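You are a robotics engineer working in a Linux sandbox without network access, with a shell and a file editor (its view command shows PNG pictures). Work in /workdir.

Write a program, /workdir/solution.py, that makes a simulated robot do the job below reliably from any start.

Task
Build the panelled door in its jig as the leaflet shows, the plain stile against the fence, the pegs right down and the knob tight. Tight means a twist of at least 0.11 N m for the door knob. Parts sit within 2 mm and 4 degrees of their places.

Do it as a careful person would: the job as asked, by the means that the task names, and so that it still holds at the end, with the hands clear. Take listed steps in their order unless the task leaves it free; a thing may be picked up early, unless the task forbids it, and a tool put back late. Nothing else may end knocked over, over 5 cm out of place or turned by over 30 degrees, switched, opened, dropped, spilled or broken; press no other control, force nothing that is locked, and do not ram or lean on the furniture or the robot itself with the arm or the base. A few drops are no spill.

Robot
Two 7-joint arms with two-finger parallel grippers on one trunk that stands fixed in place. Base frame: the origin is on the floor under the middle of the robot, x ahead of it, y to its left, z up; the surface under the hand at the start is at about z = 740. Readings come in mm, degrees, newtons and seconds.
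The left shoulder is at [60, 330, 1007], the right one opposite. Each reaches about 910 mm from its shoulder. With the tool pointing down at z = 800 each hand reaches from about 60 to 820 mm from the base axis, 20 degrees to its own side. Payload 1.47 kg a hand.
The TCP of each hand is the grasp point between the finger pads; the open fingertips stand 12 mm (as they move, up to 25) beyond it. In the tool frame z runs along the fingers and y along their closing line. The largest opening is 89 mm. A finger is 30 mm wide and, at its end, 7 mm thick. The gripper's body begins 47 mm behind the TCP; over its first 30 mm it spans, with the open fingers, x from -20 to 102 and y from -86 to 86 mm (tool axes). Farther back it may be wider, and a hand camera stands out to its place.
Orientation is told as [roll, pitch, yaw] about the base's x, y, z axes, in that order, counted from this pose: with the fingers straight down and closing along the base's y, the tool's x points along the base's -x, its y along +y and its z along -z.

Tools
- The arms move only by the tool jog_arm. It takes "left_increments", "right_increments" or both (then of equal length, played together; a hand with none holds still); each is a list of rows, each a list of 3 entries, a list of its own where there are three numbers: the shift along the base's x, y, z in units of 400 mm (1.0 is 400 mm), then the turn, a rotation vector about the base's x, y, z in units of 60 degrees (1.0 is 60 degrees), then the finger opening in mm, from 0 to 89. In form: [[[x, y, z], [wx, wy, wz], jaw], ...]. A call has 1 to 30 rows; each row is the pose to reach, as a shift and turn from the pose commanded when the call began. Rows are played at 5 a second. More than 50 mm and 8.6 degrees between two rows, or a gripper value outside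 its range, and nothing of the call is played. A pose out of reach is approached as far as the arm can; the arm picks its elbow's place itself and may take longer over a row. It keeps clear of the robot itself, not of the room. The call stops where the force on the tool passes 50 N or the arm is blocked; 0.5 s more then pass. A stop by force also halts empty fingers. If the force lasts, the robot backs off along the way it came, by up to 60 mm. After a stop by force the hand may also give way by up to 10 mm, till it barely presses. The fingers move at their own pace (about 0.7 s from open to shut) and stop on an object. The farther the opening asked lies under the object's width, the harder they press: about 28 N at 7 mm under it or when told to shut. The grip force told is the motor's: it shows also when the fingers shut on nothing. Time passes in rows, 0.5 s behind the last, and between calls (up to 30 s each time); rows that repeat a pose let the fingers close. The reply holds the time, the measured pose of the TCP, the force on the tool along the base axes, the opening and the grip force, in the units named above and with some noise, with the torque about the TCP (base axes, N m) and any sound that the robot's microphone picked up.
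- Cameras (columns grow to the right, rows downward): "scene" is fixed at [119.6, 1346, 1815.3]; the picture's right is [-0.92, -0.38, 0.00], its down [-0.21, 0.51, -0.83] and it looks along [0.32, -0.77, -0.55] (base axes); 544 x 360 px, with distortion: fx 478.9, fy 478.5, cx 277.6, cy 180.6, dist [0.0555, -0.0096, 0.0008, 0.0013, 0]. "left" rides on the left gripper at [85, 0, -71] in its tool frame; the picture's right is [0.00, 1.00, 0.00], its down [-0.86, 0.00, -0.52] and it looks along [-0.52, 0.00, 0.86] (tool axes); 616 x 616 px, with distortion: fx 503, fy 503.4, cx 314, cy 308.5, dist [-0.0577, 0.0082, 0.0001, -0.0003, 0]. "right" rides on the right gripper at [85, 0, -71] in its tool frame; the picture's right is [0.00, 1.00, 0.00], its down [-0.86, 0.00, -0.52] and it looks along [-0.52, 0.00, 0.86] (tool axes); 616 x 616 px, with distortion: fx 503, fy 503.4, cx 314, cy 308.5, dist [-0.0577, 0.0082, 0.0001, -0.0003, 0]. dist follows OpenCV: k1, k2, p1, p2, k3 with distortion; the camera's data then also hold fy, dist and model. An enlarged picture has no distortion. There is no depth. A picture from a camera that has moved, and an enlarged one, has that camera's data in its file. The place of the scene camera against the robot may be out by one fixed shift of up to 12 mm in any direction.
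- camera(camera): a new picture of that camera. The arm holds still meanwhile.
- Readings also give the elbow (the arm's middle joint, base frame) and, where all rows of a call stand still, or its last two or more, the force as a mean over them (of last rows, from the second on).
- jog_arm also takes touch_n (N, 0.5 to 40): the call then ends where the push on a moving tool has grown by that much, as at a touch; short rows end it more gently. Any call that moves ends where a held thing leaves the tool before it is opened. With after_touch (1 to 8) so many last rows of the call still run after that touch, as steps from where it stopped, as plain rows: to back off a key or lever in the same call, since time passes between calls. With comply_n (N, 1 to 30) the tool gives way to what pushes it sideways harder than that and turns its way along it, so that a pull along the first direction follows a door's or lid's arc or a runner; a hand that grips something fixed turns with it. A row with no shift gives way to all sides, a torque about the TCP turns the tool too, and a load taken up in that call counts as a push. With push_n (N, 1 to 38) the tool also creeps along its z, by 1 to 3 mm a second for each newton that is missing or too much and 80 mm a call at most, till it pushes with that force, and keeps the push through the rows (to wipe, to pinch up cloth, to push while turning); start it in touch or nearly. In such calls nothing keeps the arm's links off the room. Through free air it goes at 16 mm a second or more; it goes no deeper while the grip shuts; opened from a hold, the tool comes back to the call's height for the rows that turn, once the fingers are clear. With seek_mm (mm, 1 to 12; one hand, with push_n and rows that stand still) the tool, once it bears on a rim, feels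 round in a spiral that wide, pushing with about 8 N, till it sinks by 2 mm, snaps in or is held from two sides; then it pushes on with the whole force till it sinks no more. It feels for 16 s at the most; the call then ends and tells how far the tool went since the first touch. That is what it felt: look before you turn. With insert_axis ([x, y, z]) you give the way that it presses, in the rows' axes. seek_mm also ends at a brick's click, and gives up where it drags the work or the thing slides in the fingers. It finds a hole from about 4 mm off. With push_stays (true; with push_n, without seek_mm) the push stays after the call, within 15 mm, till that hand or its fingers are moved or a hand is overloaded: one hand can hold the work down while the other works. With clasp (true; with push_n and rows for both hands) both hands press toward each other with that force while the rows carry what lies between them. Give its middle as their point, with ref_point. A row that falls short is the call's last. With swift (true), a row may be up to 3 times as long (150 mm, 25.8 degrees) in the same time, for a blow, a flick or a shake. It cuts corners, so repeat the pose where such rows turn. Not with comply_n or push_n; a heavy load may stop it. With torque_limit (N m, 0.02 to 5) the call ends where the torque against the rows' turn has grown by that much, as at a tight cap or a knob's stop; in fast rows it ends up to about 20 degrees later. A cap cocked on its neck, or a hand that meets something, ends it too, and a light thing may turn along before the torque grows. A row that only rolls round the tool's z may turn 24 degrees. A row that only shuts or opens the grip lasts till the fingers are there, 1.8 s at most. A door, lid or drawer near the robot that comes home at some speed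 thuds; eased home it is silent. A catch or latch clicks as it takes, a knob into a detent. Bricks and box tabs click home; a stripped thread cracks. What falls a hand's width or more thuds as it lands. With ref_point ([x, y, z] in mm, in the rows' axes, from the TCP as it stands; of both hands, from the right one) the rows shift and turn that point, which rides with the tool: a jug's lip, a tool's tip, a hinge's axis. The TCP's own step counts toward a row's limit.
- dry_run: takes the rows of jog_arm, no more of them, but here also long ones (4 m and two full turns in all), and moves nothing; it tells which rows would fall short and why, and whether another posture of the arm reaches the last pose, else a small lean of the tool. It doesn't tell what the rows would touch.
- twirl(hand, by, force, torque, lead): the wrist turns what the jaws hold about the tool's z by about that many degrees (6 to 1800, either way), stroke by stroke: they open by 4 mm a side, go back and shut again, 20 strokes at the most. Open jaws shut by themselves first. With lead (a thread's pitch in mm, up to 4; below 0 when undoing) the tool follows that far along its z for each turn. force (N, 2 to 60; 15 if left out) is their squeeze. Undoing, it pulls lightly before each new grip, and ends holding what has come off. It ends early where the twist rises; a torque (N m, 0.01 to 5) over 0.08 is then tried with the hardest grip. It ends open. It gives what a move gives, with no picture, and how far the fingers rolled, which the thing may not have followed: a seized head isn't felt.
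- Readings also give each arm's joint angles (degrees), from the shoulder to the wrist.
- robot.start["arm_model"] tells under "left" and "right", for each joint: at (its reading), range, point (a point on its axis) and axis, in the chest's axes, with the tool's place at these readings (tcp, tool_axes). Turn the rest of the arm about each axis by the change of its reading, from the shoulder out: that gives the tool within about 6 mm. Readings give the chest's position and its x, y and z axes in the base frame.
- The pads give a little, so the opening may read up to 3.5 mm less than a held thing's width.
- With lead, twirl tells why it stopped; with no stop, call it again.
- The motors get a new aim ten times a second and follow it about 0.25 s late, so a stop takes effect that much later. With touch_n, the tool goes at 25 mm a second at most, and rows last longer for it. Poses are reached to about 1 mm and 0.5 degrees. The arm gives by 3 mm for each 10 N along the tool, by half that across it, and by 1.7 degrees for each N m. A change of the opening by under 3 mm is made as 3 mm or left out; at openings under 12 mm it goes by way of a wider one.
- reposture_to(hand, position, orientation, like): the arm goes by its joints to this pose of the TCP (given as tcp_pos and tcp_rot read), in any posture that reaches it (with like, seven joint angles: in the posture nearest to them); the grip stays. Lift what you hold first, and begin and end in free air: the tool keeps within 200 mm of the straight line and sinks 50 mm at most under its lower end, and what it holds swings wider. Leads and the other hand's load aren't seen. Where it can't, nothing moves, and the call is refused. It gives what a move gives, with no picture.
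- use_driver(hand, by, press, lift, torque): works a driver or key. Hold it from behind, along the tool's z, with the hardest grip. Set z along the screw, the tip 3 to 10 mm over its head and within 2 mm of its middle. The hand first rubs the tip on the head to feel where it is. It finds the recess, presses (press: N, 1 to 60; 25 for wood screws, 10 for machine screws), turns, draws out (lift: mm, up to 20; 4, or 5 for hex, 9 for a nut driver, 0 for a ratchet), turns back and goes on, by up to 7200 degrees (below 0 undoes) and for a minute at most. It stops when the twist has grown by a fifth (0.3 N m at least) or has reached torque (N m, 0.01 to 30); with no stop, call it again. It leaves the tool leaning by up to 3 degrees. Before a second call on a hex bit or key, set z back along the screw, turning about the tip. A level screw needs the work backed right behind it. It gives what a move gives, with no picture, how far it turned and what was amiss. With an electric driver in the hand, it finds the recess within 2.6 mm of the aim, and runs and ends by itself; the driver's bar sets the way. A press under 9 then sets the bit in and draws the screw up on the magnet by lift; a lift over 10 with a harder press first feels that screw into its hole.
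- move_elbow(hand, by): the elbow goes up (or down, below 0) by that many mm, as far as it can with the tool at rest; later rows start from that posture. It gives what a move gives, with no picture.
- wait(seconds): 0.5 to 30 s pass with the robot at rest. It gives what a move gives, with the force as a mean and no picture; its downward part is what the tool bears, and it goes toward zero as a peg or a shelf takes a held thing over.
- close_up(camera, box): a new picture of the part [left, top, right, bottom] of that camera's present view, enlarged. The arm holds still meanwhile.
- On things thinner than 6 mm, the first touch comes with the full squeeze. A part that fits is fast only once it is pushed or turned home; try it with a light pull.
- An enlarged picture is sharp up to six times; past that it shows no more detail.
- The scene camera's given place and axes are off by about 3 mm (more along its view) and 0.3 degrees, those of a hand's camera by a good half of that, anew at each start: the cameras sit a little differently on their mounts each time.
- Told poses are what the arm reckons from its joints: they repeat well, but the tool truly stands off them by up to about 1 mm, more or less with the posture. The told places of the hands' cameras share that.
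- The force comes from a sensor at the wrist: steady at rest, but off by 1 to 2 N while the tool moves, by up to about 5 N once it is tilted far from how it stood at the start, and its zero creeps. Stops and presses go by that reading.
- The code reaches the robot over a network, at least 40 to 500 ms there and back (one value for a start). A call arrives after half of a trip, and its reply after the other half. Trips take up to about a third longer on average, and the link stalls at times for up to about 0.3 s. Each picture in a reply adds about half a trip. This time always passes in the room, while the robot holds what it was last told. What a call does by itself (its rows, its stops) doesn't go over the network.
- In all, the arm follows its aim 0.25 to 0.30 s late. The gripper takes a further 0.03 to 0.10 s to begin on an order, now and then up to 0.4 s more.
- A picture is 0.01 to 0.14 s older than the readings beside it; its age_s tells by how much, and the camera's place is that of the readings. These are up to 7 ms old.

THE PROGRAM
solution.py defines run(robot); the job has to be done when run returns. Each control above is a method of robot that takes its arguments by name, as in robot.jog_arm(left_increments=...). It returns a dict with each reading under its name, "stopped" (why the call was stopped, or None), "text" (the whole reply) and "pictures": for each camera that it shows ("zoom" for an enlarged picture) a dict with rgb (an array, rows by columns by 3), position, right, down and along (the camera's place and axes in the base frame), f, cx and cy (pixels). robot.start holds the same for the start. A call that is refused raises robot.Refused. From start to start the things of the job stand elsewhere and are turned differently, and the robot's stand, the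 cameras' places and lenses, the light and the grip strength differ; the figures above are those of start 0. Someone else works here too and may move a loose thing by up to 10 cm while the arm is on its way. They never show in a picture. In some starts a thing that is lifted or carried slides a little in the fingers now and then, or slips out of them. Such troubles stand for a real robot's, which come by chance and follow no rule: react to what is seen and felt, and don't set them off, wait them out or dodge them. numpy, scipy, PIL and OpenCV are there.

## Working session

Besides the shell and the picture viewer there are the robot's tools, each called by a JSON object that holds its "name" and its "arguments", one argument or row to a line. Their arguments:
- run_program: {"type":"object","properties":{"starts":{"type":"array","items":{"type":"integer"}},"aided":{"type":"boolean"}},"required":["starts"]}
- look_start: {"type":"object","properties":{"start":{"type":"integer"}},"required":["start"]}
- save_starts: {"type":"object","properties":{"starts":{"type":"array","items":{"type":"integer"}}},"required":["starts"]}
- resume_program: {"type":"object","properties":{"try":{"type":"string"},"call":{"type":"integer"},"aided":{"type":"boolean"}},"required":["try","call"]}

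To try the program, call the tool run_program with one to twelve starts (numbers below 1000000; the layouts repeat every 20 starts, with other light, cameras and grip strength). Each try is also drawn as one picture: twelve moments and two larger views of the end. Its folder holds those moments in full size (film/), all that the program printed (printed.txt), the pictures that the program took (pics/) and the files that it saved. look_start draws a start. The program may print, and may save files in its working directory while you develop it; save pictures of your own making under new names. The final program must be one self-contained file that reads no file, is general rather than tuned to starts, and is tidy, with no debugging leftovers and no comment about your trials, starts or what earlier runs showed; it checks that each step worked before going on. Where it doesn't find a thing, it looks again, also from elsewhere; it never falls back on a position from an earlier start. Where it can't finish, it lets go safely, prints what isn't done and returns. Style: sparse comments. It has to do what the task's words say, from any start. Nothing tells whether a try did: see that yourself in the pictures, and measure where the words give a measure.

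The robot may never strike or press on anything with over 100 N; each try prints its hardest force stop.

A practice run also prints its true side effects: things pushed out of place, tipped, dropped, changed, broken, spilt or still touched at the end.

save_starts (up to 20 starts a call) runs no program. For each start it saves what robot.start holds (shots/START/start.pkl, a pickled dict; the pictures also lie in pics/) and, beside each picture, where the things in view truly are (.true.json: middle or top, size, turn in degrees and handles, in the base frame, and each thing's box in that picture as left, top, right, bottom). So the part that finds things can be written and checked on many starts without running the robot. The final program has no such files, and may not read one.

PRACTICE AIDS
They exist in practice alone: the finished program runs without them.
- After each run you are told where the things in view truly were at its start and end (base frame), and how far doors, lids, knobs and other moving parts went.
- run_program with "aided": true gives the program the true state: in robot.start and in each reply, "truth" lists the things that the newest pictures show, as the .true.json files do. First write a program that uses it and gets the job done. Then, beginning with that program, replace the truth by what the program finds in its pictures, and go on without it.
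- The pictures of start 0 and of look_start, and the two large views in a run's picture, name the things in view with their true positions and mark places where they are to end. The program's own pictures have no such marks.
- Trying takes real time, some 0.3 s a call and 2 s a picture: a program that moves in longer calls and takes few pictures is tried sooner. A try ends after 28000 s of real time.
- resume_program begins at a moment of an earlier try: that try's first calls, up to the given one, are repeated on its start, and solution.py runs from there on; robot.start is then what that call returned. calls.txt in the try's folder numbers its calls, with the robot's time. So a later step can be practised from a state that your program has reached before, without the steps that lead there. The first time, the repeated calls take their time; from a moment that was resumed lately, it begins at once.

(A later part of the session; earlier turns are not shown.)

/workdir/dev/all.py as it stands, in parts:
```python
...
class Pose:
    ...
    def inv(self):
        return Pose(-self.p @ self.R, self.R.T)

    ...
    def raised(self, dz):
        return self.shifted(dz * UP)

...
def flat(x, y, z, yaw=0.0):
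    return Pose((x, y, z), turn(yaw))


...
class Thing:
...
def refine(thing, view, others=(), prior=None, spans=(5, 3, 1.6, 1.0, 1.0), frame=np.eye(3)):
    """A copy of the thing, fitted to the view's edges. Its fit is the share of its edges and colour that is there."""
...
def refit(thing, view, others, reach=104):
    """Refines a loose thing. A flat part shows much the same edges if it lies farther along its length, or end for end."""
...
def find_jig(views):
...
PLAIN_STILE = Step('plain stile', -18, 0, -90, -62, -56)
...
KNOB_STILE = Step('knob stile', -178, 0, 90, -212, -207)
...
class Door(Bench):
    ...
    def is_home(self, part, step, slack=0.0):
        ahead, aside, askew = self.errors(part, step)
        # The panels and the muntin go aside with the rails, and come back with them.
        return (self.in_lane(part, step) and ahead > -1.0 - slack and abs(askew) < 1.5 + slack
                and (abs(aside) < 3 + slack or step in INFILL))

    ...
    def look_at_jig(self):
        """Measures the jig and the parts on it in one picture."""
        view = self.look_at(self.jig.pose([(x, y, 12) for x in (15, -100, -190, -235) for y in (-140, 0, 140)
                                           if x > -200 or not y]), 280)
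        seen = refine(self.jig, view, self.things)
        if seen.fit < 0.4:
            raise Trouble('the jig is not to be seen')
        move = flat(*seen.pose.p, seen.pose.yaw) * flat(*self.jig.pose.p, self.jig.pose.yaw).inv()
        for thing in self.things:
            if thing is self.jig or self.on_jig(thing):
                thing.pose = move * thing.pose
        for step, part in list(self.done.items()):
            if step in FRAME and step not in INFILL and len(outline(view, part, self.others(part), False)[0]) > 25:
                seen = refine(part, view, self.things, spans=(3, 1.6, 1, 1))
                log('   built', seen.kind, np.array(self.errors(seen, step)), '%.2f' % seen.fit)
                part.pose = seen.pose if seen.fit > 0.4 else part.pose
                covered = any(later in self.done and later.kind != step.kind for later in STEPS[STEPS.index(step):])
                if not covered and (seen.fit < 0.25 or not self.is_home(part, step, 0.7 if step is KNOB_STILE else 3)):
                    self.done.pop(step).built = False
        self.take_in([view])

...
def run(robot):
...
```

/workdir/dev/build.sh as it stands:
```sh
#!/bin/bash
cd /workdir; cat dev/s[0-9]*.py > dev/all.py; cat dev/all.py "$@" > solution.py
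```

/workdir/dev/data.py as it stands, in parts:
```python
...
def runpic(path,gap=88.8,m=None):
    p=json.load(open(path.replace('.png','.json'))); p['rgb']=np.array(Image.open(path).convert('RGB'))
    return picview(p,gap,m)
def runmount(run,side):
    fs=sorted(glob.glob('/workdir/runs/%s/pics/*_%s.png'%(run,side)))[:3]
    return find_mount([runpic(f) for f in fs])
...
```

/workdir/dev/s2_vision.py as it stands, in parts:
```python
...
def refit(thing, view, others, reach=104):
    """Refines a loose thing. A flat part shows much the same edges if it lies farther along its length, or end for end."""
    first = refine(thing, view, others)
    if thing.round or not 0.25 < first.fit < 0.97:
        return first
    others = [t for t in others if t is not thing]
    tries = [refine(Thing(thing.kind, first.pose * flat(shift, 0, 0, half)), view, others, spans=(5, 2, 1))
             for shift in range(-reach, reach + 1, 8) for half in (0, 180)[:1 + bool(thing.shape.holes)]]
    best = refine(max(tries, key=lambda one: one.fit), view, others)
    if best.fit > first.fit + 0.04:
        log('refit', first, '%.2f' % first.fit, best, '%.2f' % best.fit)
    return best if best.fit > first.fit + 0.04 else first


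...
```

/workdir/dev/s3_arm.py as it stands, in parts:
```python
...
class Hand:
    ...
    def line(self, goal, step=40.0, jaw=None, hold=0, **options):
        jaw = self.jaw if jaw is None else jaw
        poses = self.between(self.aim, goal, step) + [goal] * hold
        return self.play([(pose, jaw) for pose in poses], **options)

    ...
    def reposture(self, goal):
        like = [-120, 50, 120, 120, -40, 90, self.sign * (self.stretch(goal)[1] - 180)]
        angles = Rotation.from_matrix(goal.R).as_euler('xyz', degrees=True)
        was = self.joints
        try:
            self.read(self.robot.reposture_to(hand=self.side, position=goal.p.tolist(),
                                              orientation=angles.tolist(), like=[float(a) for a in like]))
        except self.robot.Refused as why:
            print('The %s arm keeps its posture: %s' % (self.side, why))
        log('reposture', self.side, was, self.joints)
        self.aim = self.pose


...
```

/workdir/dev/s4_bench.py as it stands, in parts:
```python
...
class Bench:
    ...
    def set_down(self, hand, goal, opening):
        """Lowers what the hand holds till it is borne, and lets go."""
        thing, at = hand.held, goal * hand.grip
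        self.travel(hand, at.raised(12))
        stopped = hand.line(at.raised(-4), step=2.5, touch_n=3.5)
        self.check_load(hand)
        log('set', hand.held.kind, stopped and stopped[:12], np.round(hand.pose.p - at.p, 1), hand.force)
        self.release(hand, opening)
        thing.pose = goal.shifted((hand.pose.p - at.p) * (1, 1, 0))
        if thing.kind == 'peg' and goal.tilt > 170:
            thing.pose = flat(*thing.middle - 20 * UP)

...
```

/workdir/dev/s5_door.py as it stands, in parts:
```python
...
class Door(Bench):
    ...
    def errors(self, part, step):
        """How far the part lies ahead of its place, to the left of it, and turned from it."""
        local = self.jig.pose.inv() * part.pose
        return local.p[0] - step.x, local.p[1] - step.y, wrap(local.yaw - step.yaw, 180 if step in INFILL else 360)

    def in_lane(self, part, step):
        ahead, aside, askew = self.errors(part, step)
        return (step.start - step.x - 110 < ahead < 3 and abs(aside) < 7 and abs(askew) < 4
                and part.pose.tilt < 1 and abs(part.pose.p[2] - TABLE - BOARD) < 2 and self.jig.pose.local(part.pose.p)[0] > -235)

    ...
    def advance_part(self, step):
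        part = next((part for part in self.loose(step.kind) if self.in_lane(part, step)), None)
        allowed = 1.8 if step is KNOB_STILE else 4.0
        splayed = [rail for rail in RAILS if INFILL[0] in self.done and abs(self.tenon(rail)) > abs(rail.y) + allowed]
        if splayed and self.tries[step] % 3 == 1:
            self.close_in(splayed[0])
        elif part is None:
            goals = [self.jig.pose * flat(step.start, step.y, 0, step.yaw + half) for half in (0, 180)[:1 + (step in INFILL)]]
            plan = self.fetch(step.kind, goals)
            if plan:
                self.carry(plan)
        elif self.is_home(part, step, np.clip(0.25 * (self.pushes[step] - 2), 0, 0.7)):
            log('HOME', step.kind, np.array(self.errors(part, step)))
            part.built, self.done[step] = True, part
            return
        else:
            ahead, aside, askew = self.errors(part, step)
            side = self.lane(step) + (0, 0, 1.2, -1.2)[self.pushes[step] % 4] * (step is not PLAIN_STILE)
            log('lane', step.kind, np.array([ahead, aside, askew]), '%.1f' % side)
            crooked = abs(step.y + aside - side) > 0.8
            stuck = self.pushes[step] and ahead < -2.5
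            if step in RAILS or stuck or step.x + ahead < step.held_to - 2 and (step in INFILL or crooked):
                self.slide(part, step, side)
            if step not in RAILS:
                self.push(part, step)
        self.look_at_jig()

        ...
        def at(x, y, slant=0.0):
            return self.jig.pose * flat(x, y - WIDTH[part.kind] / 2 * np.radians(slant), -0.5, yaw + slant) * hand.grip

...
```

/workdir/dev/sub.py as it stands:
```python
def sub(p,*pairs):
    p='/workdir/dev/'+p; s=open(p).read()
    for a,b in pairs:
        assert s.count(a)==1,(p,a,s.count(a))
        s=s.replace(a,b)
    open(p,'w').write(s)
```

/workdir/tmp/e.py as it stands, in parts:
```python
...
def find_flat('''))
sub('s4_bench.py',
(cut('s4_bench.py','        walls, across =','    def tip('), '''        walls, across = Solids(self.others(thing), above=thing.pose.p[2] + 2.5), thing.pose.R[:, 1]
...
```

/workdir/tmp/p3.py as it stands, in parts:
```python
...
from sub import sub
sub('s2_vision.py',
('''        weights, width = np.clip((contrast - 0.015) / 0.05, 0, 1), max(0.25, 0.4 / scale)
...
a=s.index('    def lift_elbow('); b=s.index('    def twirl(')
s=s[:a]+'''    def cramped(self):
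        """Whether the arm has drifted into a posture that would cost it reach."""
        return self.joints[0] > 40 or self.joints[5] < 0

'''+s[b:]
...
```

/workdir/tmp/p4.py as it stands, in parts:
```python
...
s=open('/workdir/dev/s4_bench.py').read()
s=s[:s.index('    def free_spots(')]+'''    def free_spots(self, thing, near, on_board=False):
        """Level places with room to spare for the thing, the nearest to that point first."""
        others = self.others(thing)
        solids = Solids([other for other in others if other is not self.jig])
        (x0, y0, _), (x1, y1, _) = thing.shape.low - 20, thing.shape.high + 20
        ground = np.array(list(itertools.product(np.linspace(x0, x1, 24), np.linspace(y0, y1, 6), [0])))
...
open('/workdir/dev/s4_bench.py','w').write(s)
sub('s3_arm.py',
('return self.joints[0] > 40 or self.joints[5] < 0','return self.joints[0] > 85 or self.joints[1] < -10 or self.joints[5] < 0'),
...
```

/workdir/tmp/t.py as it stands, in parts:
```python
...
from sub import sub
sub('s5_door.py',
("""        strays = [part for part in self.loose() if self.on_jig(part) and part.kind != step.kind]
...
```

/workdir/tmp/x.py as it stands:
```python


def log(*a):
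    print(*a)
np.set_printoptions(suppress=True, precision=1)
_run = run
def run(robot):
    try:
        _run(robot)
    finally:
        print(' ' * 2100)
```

```bash
cd /workdir/dev; python - <<'E'
from sub import sub
sub('s5_door.py',('''                if not covered and (seen.fit < 0.25 or not self.is_home(part, step, 0.7 if step is KNOB_STILE else 3)):
''','''                there = seen.fit > (0.25 if step is PLAIN_STILE else 0.6)
                if not covered and not (there and self.is_home(part, step, 0.7 if step is KNOB_STILE else 3)):
'''))
E
cd ..; dev/build.sh tmp/x.py; cat > tmp/t2.py <<'E'
from data import *
import all as A
A.log=lambda *a:None
import re,os,time
from multiprocessing import Pool
def job(run):
    pics=sorted(glob.glob('runs/%s/pics/*_left.png'%run)+glob.glob('runs/%s/pics/*_right.png'%run))
    M={s:runmount(run,s) for s in ('left','right')}
    ld=lambda f:runpic(f,m=M['left' if 'left' in f else 'right'])
    jig=find_jig([ld(f) for f in pics[:6]])
    if not jig: return run+' nojig'
    for f in pics[6:30]:
        v=ld(f)
        if v.hand.p[2]<930: continue
        j=refine(jig,v)
        if j.fit<0.4: continue
        t=Thing('plain stile',j.pose*flat(-18,0,0,-90)); a=refine(t,v,[j])
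        if a.fit>0.4 and np.linalg.norm(a.pose.p-t.pose.p)<3:
            b=refit(t,v,[j]); c=refit(Thing('plain stile',t.pose*flat(0,0,0,180)),v,[j]); c0=refine(Thing('plain stile',t.pose*flat(0,0,0,180)),v,[j])
            return '%s %s %.2f %.2f %s | flipped %.2f -> %.2f %.0f'%(run[4:],f[-13:-4],a.fit,b.fit,(a.pose.inv()*b.pose).p,c0.fit,c.fit,(a.pose.inv()*c.pose).yaw)
    return run+' none'
runs=[os.path.basename(r) for r in sorted(glob.glob('runs/047_*')+glob.glob('runs/039_*')+glob.glob('runs/035_*'))]
with Pool(2) as P: print('\n'.join(P.map(job,runs)))
E
time dev/py tmp/t2.py
```

```text
start107 /046_left 0.85 0.85 [0. 0. 0.] | flipped 0.74 -> 0.85 -0
start109 /054_left 0.77 0.77 [0. 0. 0.] | flipped 0.41 -> 0.77 -0
start110 046_right 0.84 0.84 [0. 0. 0.] | flipped 0.60 -> 0.84 0
start111 /054_left 0.91 0.91 [0. 0. 0.] | flipped 0.61 -> 0.91 -0
start112 /057_left 0.89 0.89 [0. 0. 0.] | flipped 0.77 -> 0.89 -0
start113 056_right 0.89 0.89 [0. 0. 0.] | flipped 0.66 -> 0.89 -0
start114 /059_left 0.90 0.90 [0. 0. 0.] | flipped 0.80 -> 0.90 -0
start115 /054_left 0.92 0.92 [0. 0. 0.] | flipped 0.78 -> 0.92 0
start116 081_right 0.93 0.93 [0. 0. 0.] | flipped 0.69 -> 0.93 -0
start117 /042_left 0.99 0.99 [0. 0. 0.] | flipped 0.77 -> 0.99 -0
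start118 057_right 0.92 0.92 [0. 0. 0.] | flipped 0.65 -> 0.92 -0
start119 /043_left 0.98 0.98 [0. 0. 0.] | flipped 0.74 -> 0.98 -0
start120 /042_left 0.96 0.96 [0. 0. 0.] | flipped 0.77 -> 0.96 0
start121 054_right 0.93 0.93 [0. 0. 0.] | flipped 0.76 -> 0.93 -0
start122 /042_left 0.98 0.98 [0. 0. 0.] | flipped 0.78 -> 0.98 -0
start123 055_right 0.97 0.97 [0. 0. 0.] | flipped 0.82 -> 0.97 -0
start124 071_right 0.95 0.95 [0. 0. 0.] | flipped 0.78 -> 0.95 0
start125 /058_left 0.91 0.91 [0. 0. 0.] | flipped 0.82 -> 0.91 0
start126 058_right 0.83 0.83 [0. 0. 0.] | flipped 0.67 -> 0.83 -0
start127 /059_left 0.95 0.95 [0. 0. 0.] | flipped 0.80 -> 0.95 0
start128 083_right 0.97 0.97 [0. 0. 0.] | flipped 0.82 -> 0.97 -0
start129 /042_left 0.86 0.86 [0. 0. 0.] | flipped 0.59 -> 0.86 -0
start130 047_right 0.92 0.92 [0. 0. 0.] | flipped 0.68 -> 0.92 0
start131 /054_left 0.94 0.94 [0. 0. 0.] | flipped 0.71 -> 0.94 -0
start132 /075_left 0.92 0.92 [0. 0. 0.] | flipped 0.76 -> 0.92 0
start133 /089_left 0.97 0.97 [0. 0. 0.] | flipped 0.76 -> 0.97 0
start134 /088_left 0.71 0.86 [-2.78 -0.    0.  ] | flipped 0.86 -> 0.86 -180
start135 /042_left 0.91 0.91 [0. 0. 0.] | flipped 0.76 -> 0.91 0
start136 /046_left 0.96 0.96 [0. 0. 0.] | flipped 0.73 -> 0.96 0
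start137 /068_left 0.81 0.81 [0. 0. 0.] | flipped 0.64 -> 0.81 -0
start138 /078_left 0.87 0.87 [0. 0. 0.] | flipped 0.56 -> 0.87 0
start139 055_right 0.47 0.47 [0. 0. 0.] | flipped 0.49 -> 0.49 -180
start140 /079_left 0.80 0.80 [0. 0. 0.] | flipped 0.64 -> 0.80 0
start141 055_right 0.84 0.84 [0. 0. 0.] | flipped 0.73 -> 0.84 0
start142 /054_left 0.95 0.95 [0. 0. 0.] | flipped 0.73 -> 0.95 -0
start143 046_right 0.95 0.95 [0. 0. 0.] | flipped 0.84 -> 0.95 -0
real	2m4.659s
user	3m45.139s
sys	0m4.463s
```

```bash
cd /workdir/dev; python - <<'E'
from sub import sub
sub('s2_vision.py',('''    if best.fit > first.fit + 0.04:
        log('refit', first, '%.2f' % first.fit, best, '%.2f' % best.fit)
''','''    log('refit', first, '%.2f' % first.fit, best, '%.2f' % best.fit) if best.fit > first.fit + 0.04 else 0
'''))
sub('s3_arm.py',('''        was = self.joints
''',''),('''self.side, was, self.joints''','''self.side, self.joints'''))
sub('s4_bench.py',('''        stopped = hand.line(at.raised(-4), step=2.5, touch_n=3.5)
''','''        hand.line(at.raised(-4), step=2.5, touch_n=3.5)
'''),('''hand.held.kind, stopped and stopped[:12], np''','''hand.held.kind, np'''))
sub('s5_door.py',('''            ahead, aside, askew = self.errors(part, step)
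            side = self.lane''','''            ahead, aside, _ = self.errors(part, step)
            side = self.lane'''),('''np.array([ahead, aside, askew]), '%.1f' % side)''','''np.array(self.errors(part, step)), '%.1f' % side)'''))
E
cat > /workdir/dev/clean.sh <<'E'
#!/bin/bash
cd /workdir; cat dev/s[0-9]*.py | grep -v '^ *log(' > ${1:-solution.py}
E
chmod +x clean.sh; cd ..; dev/clean.sh tmp/clean.py; python -m pyflakes tmp/clean.py 2>&1 | head; python -m py_compile tmp/clean.py; grep -n "log(" tmp/clean.py; wc tmp/clean.py; dev/build.sh tmp/x.py
```

```text
python3.13: No module named pyflakes
271:# log(R/G), log(G) and log(B/G), counted from the bench top's.
289:        logs = np.log(cv2.GaussianBlur(self.image, (0, 0), 0.8) + 8)
 1915 11961 96605 tmp/clean.py
```

{"name": "run_program", "arguments": {
  "starts": [134,139,144,145,146,147,148,149,150,151,152,153]
}}

```text
start 134: the program ran to its end; ended at 891 s after 355 calls; force stops 0; side effects: none; picture: runs/048_start134/film.png
truly, at the start (base frame, mm): plain stile middle [551.0, 320.0, 749.0], turned 0.0 degrees; knob stile middle [535.0, -117.0, 755.0], turned 4.0 degrees; muntin middle [556.0, -404.0, 749.0], turned -39.0 degrees; door rail middle [561.0, 396.0, 749.0], turned 98.0 degrees; door panel middle [587.0, 540.0, 748.0], turned 143.0 degrees; door rail middle [535.0, -185.0, 749.0], turned -90.0 degrees; door panel middle [540.0, -266.0, 748.0], turned 0.0 degrees; walnut peg middle [343.0, 592.0, 760.0], turned -166.0 degrees; walnut peg middle [380.0, 470.0, 764.0], turned -90.0 degrees; walnut peg middle [380.0, 430.0, 764.0], turned -90.0 degrees; walnut peg middle [380.0, 390.0, 764.0], turned -90.0 degrees; door knob middle [340.0, -276.0, 754.0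], turned 7.0 degrees
truly, at the end (base frame, mm): plain stile middle [585.0, 100.0, 761.0], turned -90.0 degrees; knob stile middle [425.0, 101.0, 767.0], turned 90.0 degrees; muntin middle [505.0, 101.0, 761.0], turned 90.0 degrees; door rail middle [505.0, 211.0, 761.0], turned 90.0 degrees; door panel middle [543.0, 101.0, 760.0], turned 90.0 degrees; door rail middle [505.0, -9.0, 761.0], turned -90.0 degrees; door panel middle [466.0, 101.0, 760.0], turned 90.0 degrees; walnut peg middle [430.0, -8.0, 772.0], turned 101.0 degrees; walnut peg middle [580.0, -9.0, 772.0], turned -147.0 degrees; walnut peg middle [580.0, 209.0, 772.0], turned -124.0 degrees; walnut peg middle [430.0, 210.0, 772.0], turned -124.0 degrees; door knob middle [423.0, 101.0, 784.0], turned 36.0 degrees; leaflet middle [824.0, 159.0, 873.0], turned -81.0 degrees
eft None (400.0, 480.0, 1040.0 | yaw 150.0, tilt 0.0) [-118.6, 55.6, 124.5, 121.9, -43.1, 95.5, -13.4]
go left None (536.5, 126.1, 999.1 | yaw 30.0, tilt 26.2) [-34.0, 65.5, 95.9, 77.4, -40.4, 105.3, -97.6]
   built plain stile [0.2 1.2 0. ] 0.98
   built rail [-0.  0.  0.] 1.00
   built rail [-0.   0.3  0.1] 0.99
   built knob stile [0.6 0.2 0.1] 0.99
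square [0.6 0.2 0.1 0.2]
The door is built.

start 139: the program ran to its end; ended at 889 s after 372 calls; force stops 0; side effects: none; picture: runs/048_start139/film.png
truly, at the start (base frame, mm): plain stile middle [604.0, 254.0, 749.0], turned -8.0 degrees; knob stile middle [595.0, -156.0, 755.0], turned -2.0 degrees; muntin middle [560.0, -467.0, 749.0], turned 5.0 degrees; door rail middle [620.0, 335.0, 749.0], turned 90.0 degrees; door panel middle [671.0, 456.0, 748.0], turned 160.0 degrees; door rail middle [589.0, -231.0, 749.0], turned 83.0 degrees; door panel middle [573.0, -328.0, 748.0], turned -4.0 degrees; walnut peg middle [449.0, 519.0, 760.0], turned -62.0 degrees; walnut peg middle [485.0, 456.0, 745.0], turned 38.0 degrees; walnut peg middle [430.0, 380.0, 764.0], turned -90.0 degrees; walnut peg middle [367.0, 264.0, 760.0], turned 23.0 degrees; door knob middle [412.0, -160.0, 754.0], turned -160.0 degrees
truly, at the end (base frame, mm): plain stile middle [635.0, 51.0, 761.0], turned -90.0 degrees; knob stile middle [476.0, 50.0, 767.0], turned 90.0 degrees; muntin middle [555.0, 50.0, 761.0], turned 90.0 degrees; door rail middle [555.0, 160.0, 761.0], turned 90.0 degrees; door panel middle [594.0, 51.0, 760.0], turned 90.0 degrees; door rail middle [555.0, -60.0, 761.0], turned -90.0 degrees; door panel middle [516.0, 50.0, 760.0], turned 90.0 degrees; walnut peg middle [480.0, -59.0, 772.0], turned -123.0 degrees; walnut peg middle [480.0, 159.0, 772.0], turned 11.0 degrees; walnut peg middle [630.0, 159.0, 772.0], turned -146.0 degrees; walnut peg middle [630.0, -59.0, 772.0], turned -11.0 degrees; door knob middle [474.0, 50.0, 784.0], turned -128.0 degrees; leaflet middle [867.0, -43.0, 873.0], turned -87.0 degrees
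0, tilt 0.0) [15.0, 17.5, 21.8, 128.7, -11.4, 35.8, 44.9]
pushed knob stile left 0.2 [-0.8  0.2  0.4]
go left None (534.2, 49.9, 1004.4 | yaw 180.0, tilt 16.2) [13.3, 4.3, 20.9, 110.3, -13.2, 52.1, 40.7]
   built plain stile [ 0.3  1.1 -0. ] 0.98
   built rail [ 0.6  0.4 -0.1] 1.00
   built rail [0.1 0.2 0. ] 1.00
   built knob stile [0.3 0.4 0. ] 1.00
square [0.3 0.4 0.  0.3]
The door is built.

start 144: the program ran to its end; ended at 824 s after 304 calls; force stops 0; side effects: none; picture: runs/048_start144/film.png
truly, at the start (base frame, mm): plain stile middle [489.0, 157.0, 749.0], turned 7.0 degrees; knob stile middle [508.0, -267.0, 755.0], turned 174.0 degrees; door rail middle [543.0, 230.0, 749.0], turned 88.0 degrees; door panel middle [631.0, 339.0, 748.0], turned 20.0 degrees; door rail middle [535.0, -335.0, 749.0], turned -90.0 degrees; door panel middle [538.0, -425.0, 748.0], turned -11.0 degrees; walnut peg middle [452.0, 422.0, 760.0], turned -39.0 degrees; walnut peg middle [380.0, 320.0, 764.0], turned -90.0 degrees; walnut peg middle [380.0, 280.0, 764.0], turned -90.0 degrees; walnut peg middle [380.0, 240.0, 764.0], turned -90.0 degrees; door knob middle [375.0, -364.0, 754.0], turned -57.0 degrees
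truly, at the end (base frame, mm): plain stile middle [585.0, -50.0, 761.0], turned -90.0 degrees; knob stile middle [425.0, -49.0, 767.0], turned 90.0 degrees; muntin middle [505.0, -50.0, 761.0], turned 90.0 degrees; door rail middle [505.0, 60.0, 761.0], turned 90.0 degrees; door panel middle [466.0, -50.0, 760.0], turned -90.0 degrees; door rail middle [505.0, -160.0, 761.0], turned -90.0 degrees; door panel middle [543.0, -50.0, 760.0], turned 90.0 degrees; walnut peg middle [430.0, -159.0, 772.0], turned -101.0 degrees; walnut peg middle [580.0, 59.0, 772.0], turned -123.0 degrees; walnut peg middle [430.0, 59.0, 772.0], turned -124.0 degrees; walnut peg middle [580.0, -159.0, 772.0], turned -123.0 degrees; door knob middle [423.0, -49.0, 784.0], turned -26.0 degrees; leaflet middle [820.0, -40.0, 873.0], turned -98.0 degrees
 0.0) [-16.9, 19.4, 56.4, 136.3, -28.0, 36.0, 61.0]
pushed knob stile right -0.4 [-16.4  -3.6   4.2]
go right None (537.2, -75.2, 999.1 | yaw -30.0, tilt 26.2) [-26.0, 56.6, 83.3, 73.9, -30.4, 98.8, -100.4]
   built plain stile [0.4 1.5 0. ] 0.90
   built rail [0.8 0.6 0.1] 0.99
   built rail [-0.1  0.3 -0.1] 1.00
   built knob stile [0.2 0.7 0. ] 1.00
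square [0.2 0.7 0.  0.5]
The door is built.

start 145: the program ran to its end; ended at 808 s after 302 calls; force stops 0; side effects: none; picture: runs/048_start145/film.png
truly, at the start (base frame, mm): plain stile middle [545.0, 264.0, 749.0], turned -1.0 degrees; knob stile middle [437.0, -171.0, 755.0], turned -177.0 degrees; muntin middle [601.0, -394.0, 749.0], turned -3.0 degrees; door rail middle [526.0, 343.0, 749.0], turned 93.0 degrees; door panel middle [581.0, 443.0, 748.0], turned 16.0 degrees; door rail middle [515.0, -234.0, 749.0], turned -92.0 degrees; door panel middle [522.0, -316.0, 748.0], turned 2.0 degrees; walnut peg middle [428.0, 556.0, 760.0], turned -162.0 degrees; walnut peg middle [380.0, 420.0, 764.0], turned -90.0 degrees; walnut peg middle [380.0, 380.0, 764.0], turned -90.0 degrees; walnut peg middle [380.0, 340.0, 764.0], turned -90.0 degrees; door knob middle [319.0, -318.0, 754.0], turned 156.0 degrees; leaflet middle [818.0, 2.0, 873.0], turned -82.0 degrees
truly, at the end (base frame, mm): plain stile middle [585.0, 49.0, 761.0], turned -90.0 degrees; knob stile middle [426.0, 50.0, 767.0], turned 90.0 degrees; muntin middle [505.0, 49.0, 761.0], turned 90.0 degrees; door rail middle [505.0, 160.0, 761.0], turned 90.0 degrees; door panel middle [466.0, 49.0, 760.0], turned -90.0 degrees; door rail middle [505.0, -60.0, 761.0], turned -90.0 degrees; door panel middle [544.0, 50.0, 760.0], turned 90.0 degrees; walnut peg middle [430.0, 159.0, 772.0], turned 146.0 degrees; walnut peg middle [580.0, -60.0, 772.0], turned -147.0 degrees; walnut peg middle [580.0, 158.0, 772.0], turned -124.0 degrees; walnut peg middle [430.0, -59.0, 772.0], turned -146.0 degrees; door knob middle [424.0, 50.0, 784.0], turned -174.0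 degrees; leaflet middle [818.0, 2.0, 873.0], turned -82.0 degrees
7, 125.8, 6.4, 75.3, -59.8]
reposture left [-128.7, 44.8, 126.3, 123.1, -34.8, 87.8, -21.0]
go left None (537.8, 73.6, 999.1 | yaw 30.0, tilt 26.2) [-25.8, 57.7, 84.4, 73.6, -31.6, 99.4, -99.7]
   built plain stile [ 0.3  2.  -0.1] 0.87
   built rail [ 0.5  0.3 -0.1] 0.99
   built rail [ 0.6 -0.2 -0.2] 0.99
   built knob stile [ 0.   0.4 -0.1] 1.00
square [ 0.   0.4 -0.1  0. ]
The door is built.

start 146: the program ran to its end; ended at 934 s after 332 calls; force stops 0; side effects: none; picture: runs/048_start146/film.png
truly, at the start (base frame, mm): plain stile middle [478.0, 208.0, 749.0], turned -4.0 degrees; knob stile middle [490.0, -178.0, 755.0], turned 179.0 degrees; door rail middle [570.0, 308.0, 749.0], turned 109.0 degrees; door panel middle [601.0, 473.0, 748.0], turned 80.0 degrees; door rail middle [521.0, -288.0, 749.0], turned -86.0 degrees; door panel middle [500.0, -369.0, 748.0], turned -2.0 degrees; walnut peg middle [481.0, 528.0, 760.0], turned -83.0 degrees; walnut peg middle [526.0, 475.0, 760.0], turned -114.0 degrees; walnut peg middle [380.0, 330.0, 764.0], turned -90.0 degrees; walnut peg middle [380.0, 290.0, 764.0], turned -90.0 degrees; door knob middle [466.0, -229.0, 754.0], turned -177.0 degrees; leaflet middle [802.0, -61.0, 873.0], turned -97.0 degrees
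truly, at the end (base frame, mm): plain stile middle [585.0, -1.0, 761.0], turned -90.0 degrees; knob stile middle [425.0, -1.0, 767.0], turned 90.0 degrees; muntin middle [505.0, -1.0, 761.0], turned -90.0 degrees; door rail middle [505.0, 109.0, 761.0], turned 90.0 degrees; door panel middle [466.0, -1.0, 760.0], turned 90.0 degrees; door rail middle [505.0, -111.0, 761.0], turned -90.0 degrees; door panel middle [543.0, -1.0, 760.0], turned 90.0 degrees; walnut peg middle [430.0, 108.0, 772.0], turned -147.0 degrees; walnut peg middle [580.0, -110.0, 772.0], turned -169.0 degrees; walnut peg middle [580.0, 108.0, 772.0], turned -123.0 degrees; walnut peg middle [430.0, -110.0, 772.0], turned -124.0 degrees; door knob middle [423.0, -1.0, 784.0], turned -145.0 degrees; leaflet middle [802.0, -61.0, 873.0], turned -97.0 degrees
, -480.0, 1040.0 | yaw -150.0, tilt 0.0) [-128.7, 45.0, 126.0, 122.9, -34.5, 87.8, -21.3]
go right None (484.6, -1.9, 1004.4 | yaw 180.0, tilt 16.2) [-105.4, -2.6, 146.2, 112.2, -11.4, 53.4, 46.9]
   built plain stile [-0. -0.  0.] 0.87
   built rail [ 0.4  1.  -0.1] 1.00
   built rail [ 1.5 -0.6  0. ] 1.00
   built knob stile [-0.8 -0.8 -0. ] 0.92
square [-0.8 -0.8 -0.   0.2]
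The door is built.

start 147: the program ran to its end; ended at 911 s after 319 calls; force stops 0; side effects: none; picture: runs/048_start147/film.png
truly, at the start (base frame, mm): plain stile middle [496.0, 276.0, 749.0], turned 0.0 degrees; knob stile middle [619.0, -176.0, 755.0], turned -1.0 degrees; muntin middle [515.0, -370.0, 749.0], turned 4.0 degrees; door rail middle [512.0, 338.0, 749.0], turned 91.0 degrees; door panel middle [584.0, 447.0, 748.0], turned 25.0 degrees; door rail middle [625.0, -455.0, 749.0], turned 80.0 degrees; door panel middle [610.0, -252.0, 748.0], turned -4.0 degrees; walnut peg middle [463.0, 410.0, 760.0], turned -88.0 degrees; walnut peg middle [380.0, 420.0, 764.0], turned -90.0 degrees; walnut peg middle [380.0, 380.0, 764.0], turned -90.0 degrees; walnut peg middle [380.0, 340.0, 764.0], turned -90.0 degrees; door knob middle [390.0, -195.0, 754.0], turned 139.0 degrees; leaflet middle [825.0, 100.0, 873.0], turned -94.0 degrees
truly, at the end (base frame, mm): plain stile middle [585.0, 50.0, 761.0], turned -90.0 degrees; knob stile middle [426.0, 50.0, 767.0], turned 90.0 degrees; muntin middle [505.0, 50.0, 761.0], turned 90.0 degrees; door rail middle [505.0, -60.0, 761.0], turned -90.0 degrees; door panel middle [466.0, 50.0, 760.0], turned -90.0 degrees; door rail middle [505.0, 160.0, 761.0], turned 90.0 degrees; door panel middle [543.0, 50.0, 760.0], turned 90.0 degrees; walnut peg middle [580.0, 159.0, 772.0], turned -123.0 degrees; walnut peg middle [580.0, -59.0, 772.0], turned -147.0 degrees; walnut peg middle [430.0, -59.0, 772.0], turned -146.0 degrees; walnut peg middle [430.0, 159.0, 772.0], turned -123.0 degrees; door knob middle [424.0, 50.0, 784.0], turned 170.0 degrees; leaflet middle [825.0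, 100.0, 873.0], turned -94.0 degrees
17.3, 19.4, 56.7, 136.6, -28.1, 35.8, 61.0]
pushed knob stile left -0.1 [-15.8   1.5   4.7]
go left None (537.4, 75.8, 999.1 | yaw 30.0, tilt 26.2) [-26.5, 56.8, 83.9, 74.3, -30.6, 98.8, -99.9]
   built plain stile [ 0.4  1.4 -0. ] 0.90
   built rail [ 0.3 -0.3 -0. ] 0.99
   built rail [-0.4 -0.2  0. ] 1.00
   built knob stile [ 0.5 -0.1  0. ] 1.00
square [ 0.5 -0.1  0.  -0.3]
The door is built.

start 148: the program ran to its end; ended at 904 s after 338 calls; force stops 0; side effects: none; picture: runs/048_start148/film.png
truly, at the start (base frame, mm): plain stile middle [528.0, 200.0, 749.0], turned 172.0 degrees; knob stile middle [393.0, -207.0, 755.0], turned 178.0 degrees; muntin middle [368.0, -501.0, 749.0], turned 156.0 degrees; door rail middle [501.0, 278.0, 749.0], turned 88.0 degrees; door panel middle [474.0, 414.0, 748.0], turned -36.0 degrees; door rail middle [503.0, -280.0, 749.0], turned -94.0 degrees; door panel middle [499.0, -355.0, 748.0], turned 0.0 degrees; walnut peg middle [313.0, 455.0, 760.0], turned 109.0 degrees; walnut peg middle [330.0, 370.0, 764.0], turned -90.0 degrees; walnut peg middle [330.0, 330.0, 764.0], turned -90.0 degrees; walnut peg middle [330.0, 290.0, 764.0], turned -90.0 degrees; door knob middle [365.0, -365.0, 754.0], turned 123.0 degrees; leaflet middle [775.0, 47.0, 873.0], turned -90.0 degrees
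truly, at the end (base frame, mm): plain stile middle [535.0, 0.0, 761.0], turned -90.0 degrees; knob stile middle [375.0, 1.0, 767.0], turned 90.0 degrees; muntin middle [455.0, 1.0, 761.0], turned -90.0 degrees; door rail middle [455.0, -109.0, 761.0], turned -90.0 degrees; door panel middle [494.0, 1.0, 760.0], turned -90.0 degrees; door rail middle [455.0, 111.0, 761.0], turned 90.0 degrees; door panel middle [416.0, 2.0, 760.0], turned 90.0 degrees; walnut peg middle [380.0, -108.0, 772.0], turned 11.0 degrees; walnut peg middle [530.0, 110.0, 772.0], turned -124.0 degrees; walnut peg middle [380.0, 110.0, 772.0], turned -124.0 degrees; walnut peg middle [530.0, -108.0, 772.0], turned -124.0 degrees; door knob middle [373.0, 1.0, 784.0], turned -176.0 degrees; leaflet middle [775.0, 47.0, 873.0], turned -90.0 degrees
0, 480.0, 1040.0 | yaw 150.0, tilt 0.0) [-126.2, 47.3, 125.5, 122.7, -36.7, 89.6, -19.4]
go right None (485.9, -24.6, 999.1 | yaw -30.0, tilt 26.2) [-27.0, 54.4, 86.3, 84.3, -27.8, 92.0, -93.3]
   built plain stile [ 0.3  0.  -0.1] 0.93
   built rail [-1.2  0.8 -0.1] 1.00
   built rail [-1.5  0.  -0.1] 0.96
   built knob stile [-0.1  0.2  0. ] 1.00
square [-0.1  0.2  0.   0.4]
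The door is built.

start 149: the program ran to its end; ended at 865 s after 345 calls; force stops 0; side effects: none; picture: runs/048_start149/film.png
truly, at the start (base frame, mm): plain stile middle [547.0, 265.0, 749.0], turned 1.0 degrees; knob stile middle [527.0, -168.0, 755.0], turned -2.0 degrees; muntin middle [542.0, -384.0, 749.0], turned 6.0 degrees; door rail middle [635.0, 335.0, 749.0], turned 90.0 degrees; door panel middle [774.0, 467.0, 748.0], turned 126.0 degrees; door rail middle [622.0, -233.0, 749.0], turned -88.0 degrees; door panel middle [652.0, -310.0, 748.0], turned 0.0 degrees; walnut peg middle [548.0, 532.0, 760.0], turned -114.0 degrees; walnut peg middle [480.0, 420.0, 764.0], turned -90.0 degrees; walnut peg middle [480.0, 380.0, 764.0], turned -90.0 degrees; walnut peg middle [480.0, 340.0, 764.0], turned -90.0 degrees; door knob middle [508.0, -302.0, 754.0], turned 8.0 degrees
truly, at the end (base frame, mm): plain stile middle [685.0, 50.0, 761.0], turned -90.0 degrees; knob stile middle [525.0, 50.0, 767.0], turned 90.0 degrees; muntin middle [605.0, 50.0, 761.0], turned 90.0 degrees; door rail middle [605.0, 160.0, 761.0], turned 90.0 degrees; door panel middle [566.0, 51.0, 760.0], turned 90.0 degrees; door rail middle [605.0, -60.0, 761.0], turned -90.0 degrees; door panel middle [643.0, 50.0, 760.0], turned 90.0 degrees; walnut peg middle [530.0, -58.0, 772.0], turned -169.0 degrees; walnut peg middle [680.0, 159.0, 772.0], turned -124.0 degrees; walnut peg middle [530.0, 160.0, 772.0], turned -147.0 degrees; walnut peg middle [680.0, -60.0, 772.0], turned -123.0 degrees; door knob middle [523.0, 50.0, 784.0], turned 39.0 degrees; leaflet middle [898.0, -9.0, 873.0], turned -98.0 degrees
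400.0, -480.0, 1040.0 | yaw -150.0, tilt 0.0) [-124.7, 49.0, 125.0, 122.7, -37.9, 90.4, -18.1]
go right None (585.5, 50.3, 1004.4 | yaw 180.0, tilt 16.2) [-104.2, -33.5, 129.4, 82.0, 18.4, 61.9, 26.6]
   built plain stile [-0.  -0.2  0. ] 0.95
   built rail [-0.4  0.2  0.1] 1.00
   built rail [-0.1  0.  -0.4] 1.00
   built knob stile [0.3 0.1 0. ] 1.00
square [0.3 0.1 0.  0.1]
The door is built.

start 150: the program ran to its end; ended at 825 s after 315 calls; force stops 0; side effects: none; picture: runs/048_start150/film.png
truly, at the start (base frame, mm): plain stile middle [660.0, 153.0, 749.0], turned 3.0 degrees; knob stile middle [614.0, -248.0, 755.0], turned 1.0 degrees; muntin middle [595.0, -545.0, 749.0], turned 142.0 degrees; door rail middle [669.0, 230.0, 749.0], turned 93.0 degrees; door panel middle [659.0, 378.0, 748.0], turned -70.0 degrees; door rail middle [679.0, -324.0, 749.0], turned -82.0 degrees; door panel middle [695.0, -408.0, 748.0], turned -3.0 degrees; walnut peg middle [542.0, 391.0, 760.0], turned -160.0 degrees; walnut peg middle [530.0, 320.0, 764.0], turned -90.0 degrees; walnut peg middle [530.0, 280.0, 764.0], turned -90.0 degrees; walnut peg middle [516.0, 207.0, 760.0], turned 46.0 degrees; door knob middle [516.0, -324.0, 754.0], turned -70.0 degrees
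truly, at the end (base frame, mm): plain stile middle [735.0, -49.0, 761.0], turned -90.0 degrees; knob stile middle [575.0, -49.0, 767.0], turned 90.0 degrees; muntin middle [655.0, -49.0, 761.0], turned -90.0 degrees; door rail middle [655.0, 61.0, 761.0], turned 90.0 degrees; door panel middle [693.0, -50.0, 760.0], turned -90.0 degrees; door rail middle [655.0, -159.0, 761.0], turned -90.0 degrees; door panel middle [616.0, -49.0, 760.0], turned 90.0 degrees; walnut peg middle [730.0, 60.0, 772.0], turned 169.0 degrees; walnut peg middle [580.0, 60.0, 772.0], turned -124.0 degrees; walnut peg middle [580.0, -158.0, 772.0], turned -124.0 degrees; walnut peg middle [730.0, -158.0, 772.0], turned 11.0 degrees; door knob middle [573.0, -49.0, 784.0], turned -40.0 degrees; leaflet middle [931.0, 38.0, 873.0], turned -93.0 degrees
 [-12.1, 41.1, 48.9, 106.5, -39.9, 51.1, 56.5]
pushed knob stile right -0.2 [-16.9  -3.7   5.1]
go right None (634.0, -49.7, 1004.4 | yaw 180.0, tilt 16.2) [-11.7, 30.8, 53.2, 85.8, -37.2, 64.7, 47.9]
   built plain stile [-0.   1.2  0. ] 0.92
   built rail [ 0.4  1.2 -0. ] 1.00
   built rail [ 0.1  1.  -0. ] 1.00
   built knob stile [0.2 0.7 0. ] 1.00
square [0.2 0.7 0.  1.1]
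The door is built.

start 151: the program ran to its end; ended at 764 s after 303 calls; force stops 0; side effects: none; picture: runs/048_start151/film.png
truly, at the start (base frame, mm): plain stile middle [597.0, 270.0, 749.0], turned 2.0 degrees; knob stile middle [604.0, -156.0, 755.0], turned 1.0 degrees; muntin middle [604.0, -420.0, 749.0], turned 87.0 degrees; door rail middle [657.0, 344.0, 749.0], turned 91.0 degrees; door panel middle [692.0, 457.0, 748.0], turned 151.0 degrees; door rail middle [572.0, -249.0, 749.0], turned -95.0 degrees; door panel middle [790.0, -305.0, 748.0], turned -178.0 degrees; walnut peg middle [565.0, 510.0, 760.0], turned 6.0 degrees; walnut peg middle [480.0, 420.0, 764.0], turned -90.0 degrees; walnut peg middle [480.0, 380.0, 764.0], turned -90.0 degrees; walnut peg middle [480.0, 340.0, 764.0], turned -90.0 degrees; door knob middle [439.0, -287.0, 754.0], turned 74.0 degrees
truly, at the end (base frame, mm): plain stile middle [685.0, 51.0, 761.0], turned -90.0 degrees; knob stile middle [525.0, 51.0, 767.0], turned 90.0 degrees; muntin middle [605.0, 51.0, 761.0], turned 90.0 degrees; door rail middle [605.0, 161.0, 761.0], turned 90.0 degrees; door panel middle [644.0, 51.0, 760.0], turned 90.0 degrees; door rail middle [605.0, -59.0, 761.0], turned -90.0 degrees; door panel middle [566.0, 51.0, 760.0], turned -90.0 degrees; walnut peg middle [530.0, -58.0, 772.0], turned -56.0 degrees; walnut peg middle [680.0, 160.0, 772.0], turned -123.0 degrees; walnut peg middle [530.0, 160.0, 772.0], turned -124.0 degrees; walnut peg middle [680.0, -58.0, 772.0], turned -124.0 degrees; door knob middle [523.0, 51.0, 784.0], turned 106.0 degrees; leaflet middle [928.0, 74.0, 873.0], turned -78.0 degrees
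t 0.0) [37.9, 31.8, 4.4, 104.2, -3.3, 44.1, 44.0]
pushed knob stile right -0.7 [-15.2  -4.3   5.4]
go right None (583.7, 50.2, 1004.4 | yaw 180.0, tilt 16.2) [38.8, 24.4, 0.5, 82.6, -12.0, 60.9, 43.8]
   built plain stile [ 0.2  1.  -0.1] 0.87
   built rail [ 0.6  1.2 -0.1] 1.00
   built rail [-0.3  0.9 -0. ] 1.00
   built knob stile [0.2 0.9 0. ] 1.00
square [0.2 0.9 0.  1. ]
The door is built.

start 152: the program ran to its end; ended at 897 s after 351 calls; force stops 0; side effects: none; picture: runs/048_start152/film.png
truly, at the start (base frame, mm): plain stile middle [541.0, 310.0, 749.0], turned -3.0 degrees; knob stile middle [559.0, -130.0, 755.0], turned -162.0 degrees; muntin middle [638.0, -381.0, 749.0], turned 41.0 degrees; door rail middle [632.0, 380.0, 749.0], turned -87.0 degrees; door panel middle [644.0, 549.0, 748.0], turned 43.0 degrees; door rail middle [382.0, 69.0, 749.0], turned 177.0 degrees; door panel middle [597.0, -255.0, 748.0], turned -3.0 degrees; walnut peg middle [602.0, 426.0, 760.0], turned 158.0 degrees; walnut peg middle [430.0, 470.0, 764.0], turned -90.0 degrees; walnut peg middle [430.0, 430.0, 764.0], turned -90.0 degrees; walnut peg middle [430.0, 390.0, 764.0], turned -90.0 degrees; door knob middle [422.0, -255.0, 754.0], turned -119.0 degrees
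truly, at the end (base frame, mm): plain stile middle [635.0, 100.0, 761.0], turned -90.0 degrees; knob stile middle [476.0, 100.0, 767.0], turned 90.0 degrees; muntin middle [555.0, 100.0, 761.0], turned 90.0 degrees; door rail middle [555.0, 210.0, 761.0], turned 90.0 degrees; door panel middle [516.0, 100.0, 760.0], turned -90.0 degrees; door rail middle [555.0, -10.0, 761.0], turned -90.0 degrees; door panel middle [594.0, 100.0, 760.0], turned 90.0 degrees; walnut peg middle [480.0, -9.0, 772.0], turned 101.0 degrees; walnut peg middle [630.0, -9.0, 772.0], turned -147.0 degrees; walnut peg middle [630.0, 209.0, 772.0], turned -123.0 degrees; walnut peg middle [480.0, 209.0, 772.0], turned -124.0 degrees; door knob middle [474.0, 100.0, 784.0], turned -88.0 degrees; leaflet middle [870.0, 149.0, 873.0], turned -82.0 degrees
-480.0, 1040.0 | yaw -150.0, tilt 0.0) [-123.6, 49.8, 124.8, 122.6, -38.8, 91.3, -17.5]
go right None (533.6, 98.5, 1004.4 | yaw 180.0, tilt 16.2) [-101.2, -29.5, 136.2, 83.6, 10.8, 61.8, 37.1]
   built plain stile [ 0.1  1.3 -0. ] 0.96
   built rail [ 1.2  0.3 -0. ] 1.00
   built rail [-0.6  0.6 -0.1] 0.99
   built knob stile [ 0.8  0.2 -0.1] 0.99
square [ 0.8  0.2 -0.1  0.4]
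The door is built.

start 153: the program ran to its end; ended at 863 s after 327 calls; force stops 0; side effects: none; picture: runs/048_start153/film.png
truly, at the start (base frame, mm): plain stile middle [525.0, 260.0, 749.0], turned 9.0 degrees; knob stile middle [655.0, -154.0, 755.0], turned -1.0 degrees; muntin middle [629.0, -458.0, 749.0], turned 122.0 degrees; door rail middle [575.0, 349.0, 749.0], turned 91.0 degrees; door panel middle [659.0, 444.0, 748.0], turned 3.0 degrees; door rail middle [604.0, -221.0, 749.0], turned -91.0 degrees; door panel middle [548.0, -311.0, 748.0], turned -5.0 degrees; walnut peg middle [430.0, 460.0, 764.0], turned -90.0 degrees; walnut peg middle [430.0, 420.0, 764.0], turned -90.0 degrees; walnut peg middle [430.0, 380.0, 764.0], turned -90.0 degrees; walnut peg middle [430.0, 340.0, 764.0], turned -90.0 degrees; door knob middle [405.0, -191.0, 754.0], turned 83.0 degrees
truly, at the end (base frame, mm): plain stile middle [635.0, 50.0, 761.0], turned -90.0 degrees; knob stile middle [475.0, 49.0, 767.0], turned 90.0 degrees; muntin middle [555.0, 50.0, 761.0], turned -90.0 degrees; door rail middle [555.0, 160.0, 761.0], turned 90.0 degrees; door panel middle [593.0, 50.0, 760.0], turned -90.0 degrees; door rail middle [555.0, -60.0, 761.0], turned -90.0 degrees; door panel middle [516.0, 50.0, 760.0], turned 90.0 degrees; walnut peg middle [630.0, -59.0, 772.0], turned -146.0 degrees; walnut peg middle [630.0, 159.0, 772.0], turned -123.0 degrees; walnut peg middle [480.0, -60.0, 772.0], turned -146.0 degrees; walnut peg middle [480.0, 158.0, 772.0], turned -124.0 degrees; door knob middle [473.0, 49.0, 784.0], turned 109.0 degrees; leaflet middle [845.0, 153.0, 873.0], turned -80.0 degrees
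 0.0) [14.7, 17.3, 21.9, 129.0, -11.1, 35.3, 44.8]
pushed knob stile left 1.1 [-0.3  0.3  1.1]
go left None (535.3, 50.1, 1004.4 | yaw 180.0, tilt 16.2) [13.2, 4.5, 20.8, 110.1, -13.1, 52.4, 40.4]
   built plain stile [0.1 1.2 0. ] 0.98
   built rail [ 0.5 -0.5 -0. ] 1.00
   built rail [-0.2 -0.4  0.1] 1.00
   built knob stile [ 0.6 -0.8  0.1] 1.00
square [ 0.6 -0.8  0.1 -0.5]
The door is built.
```

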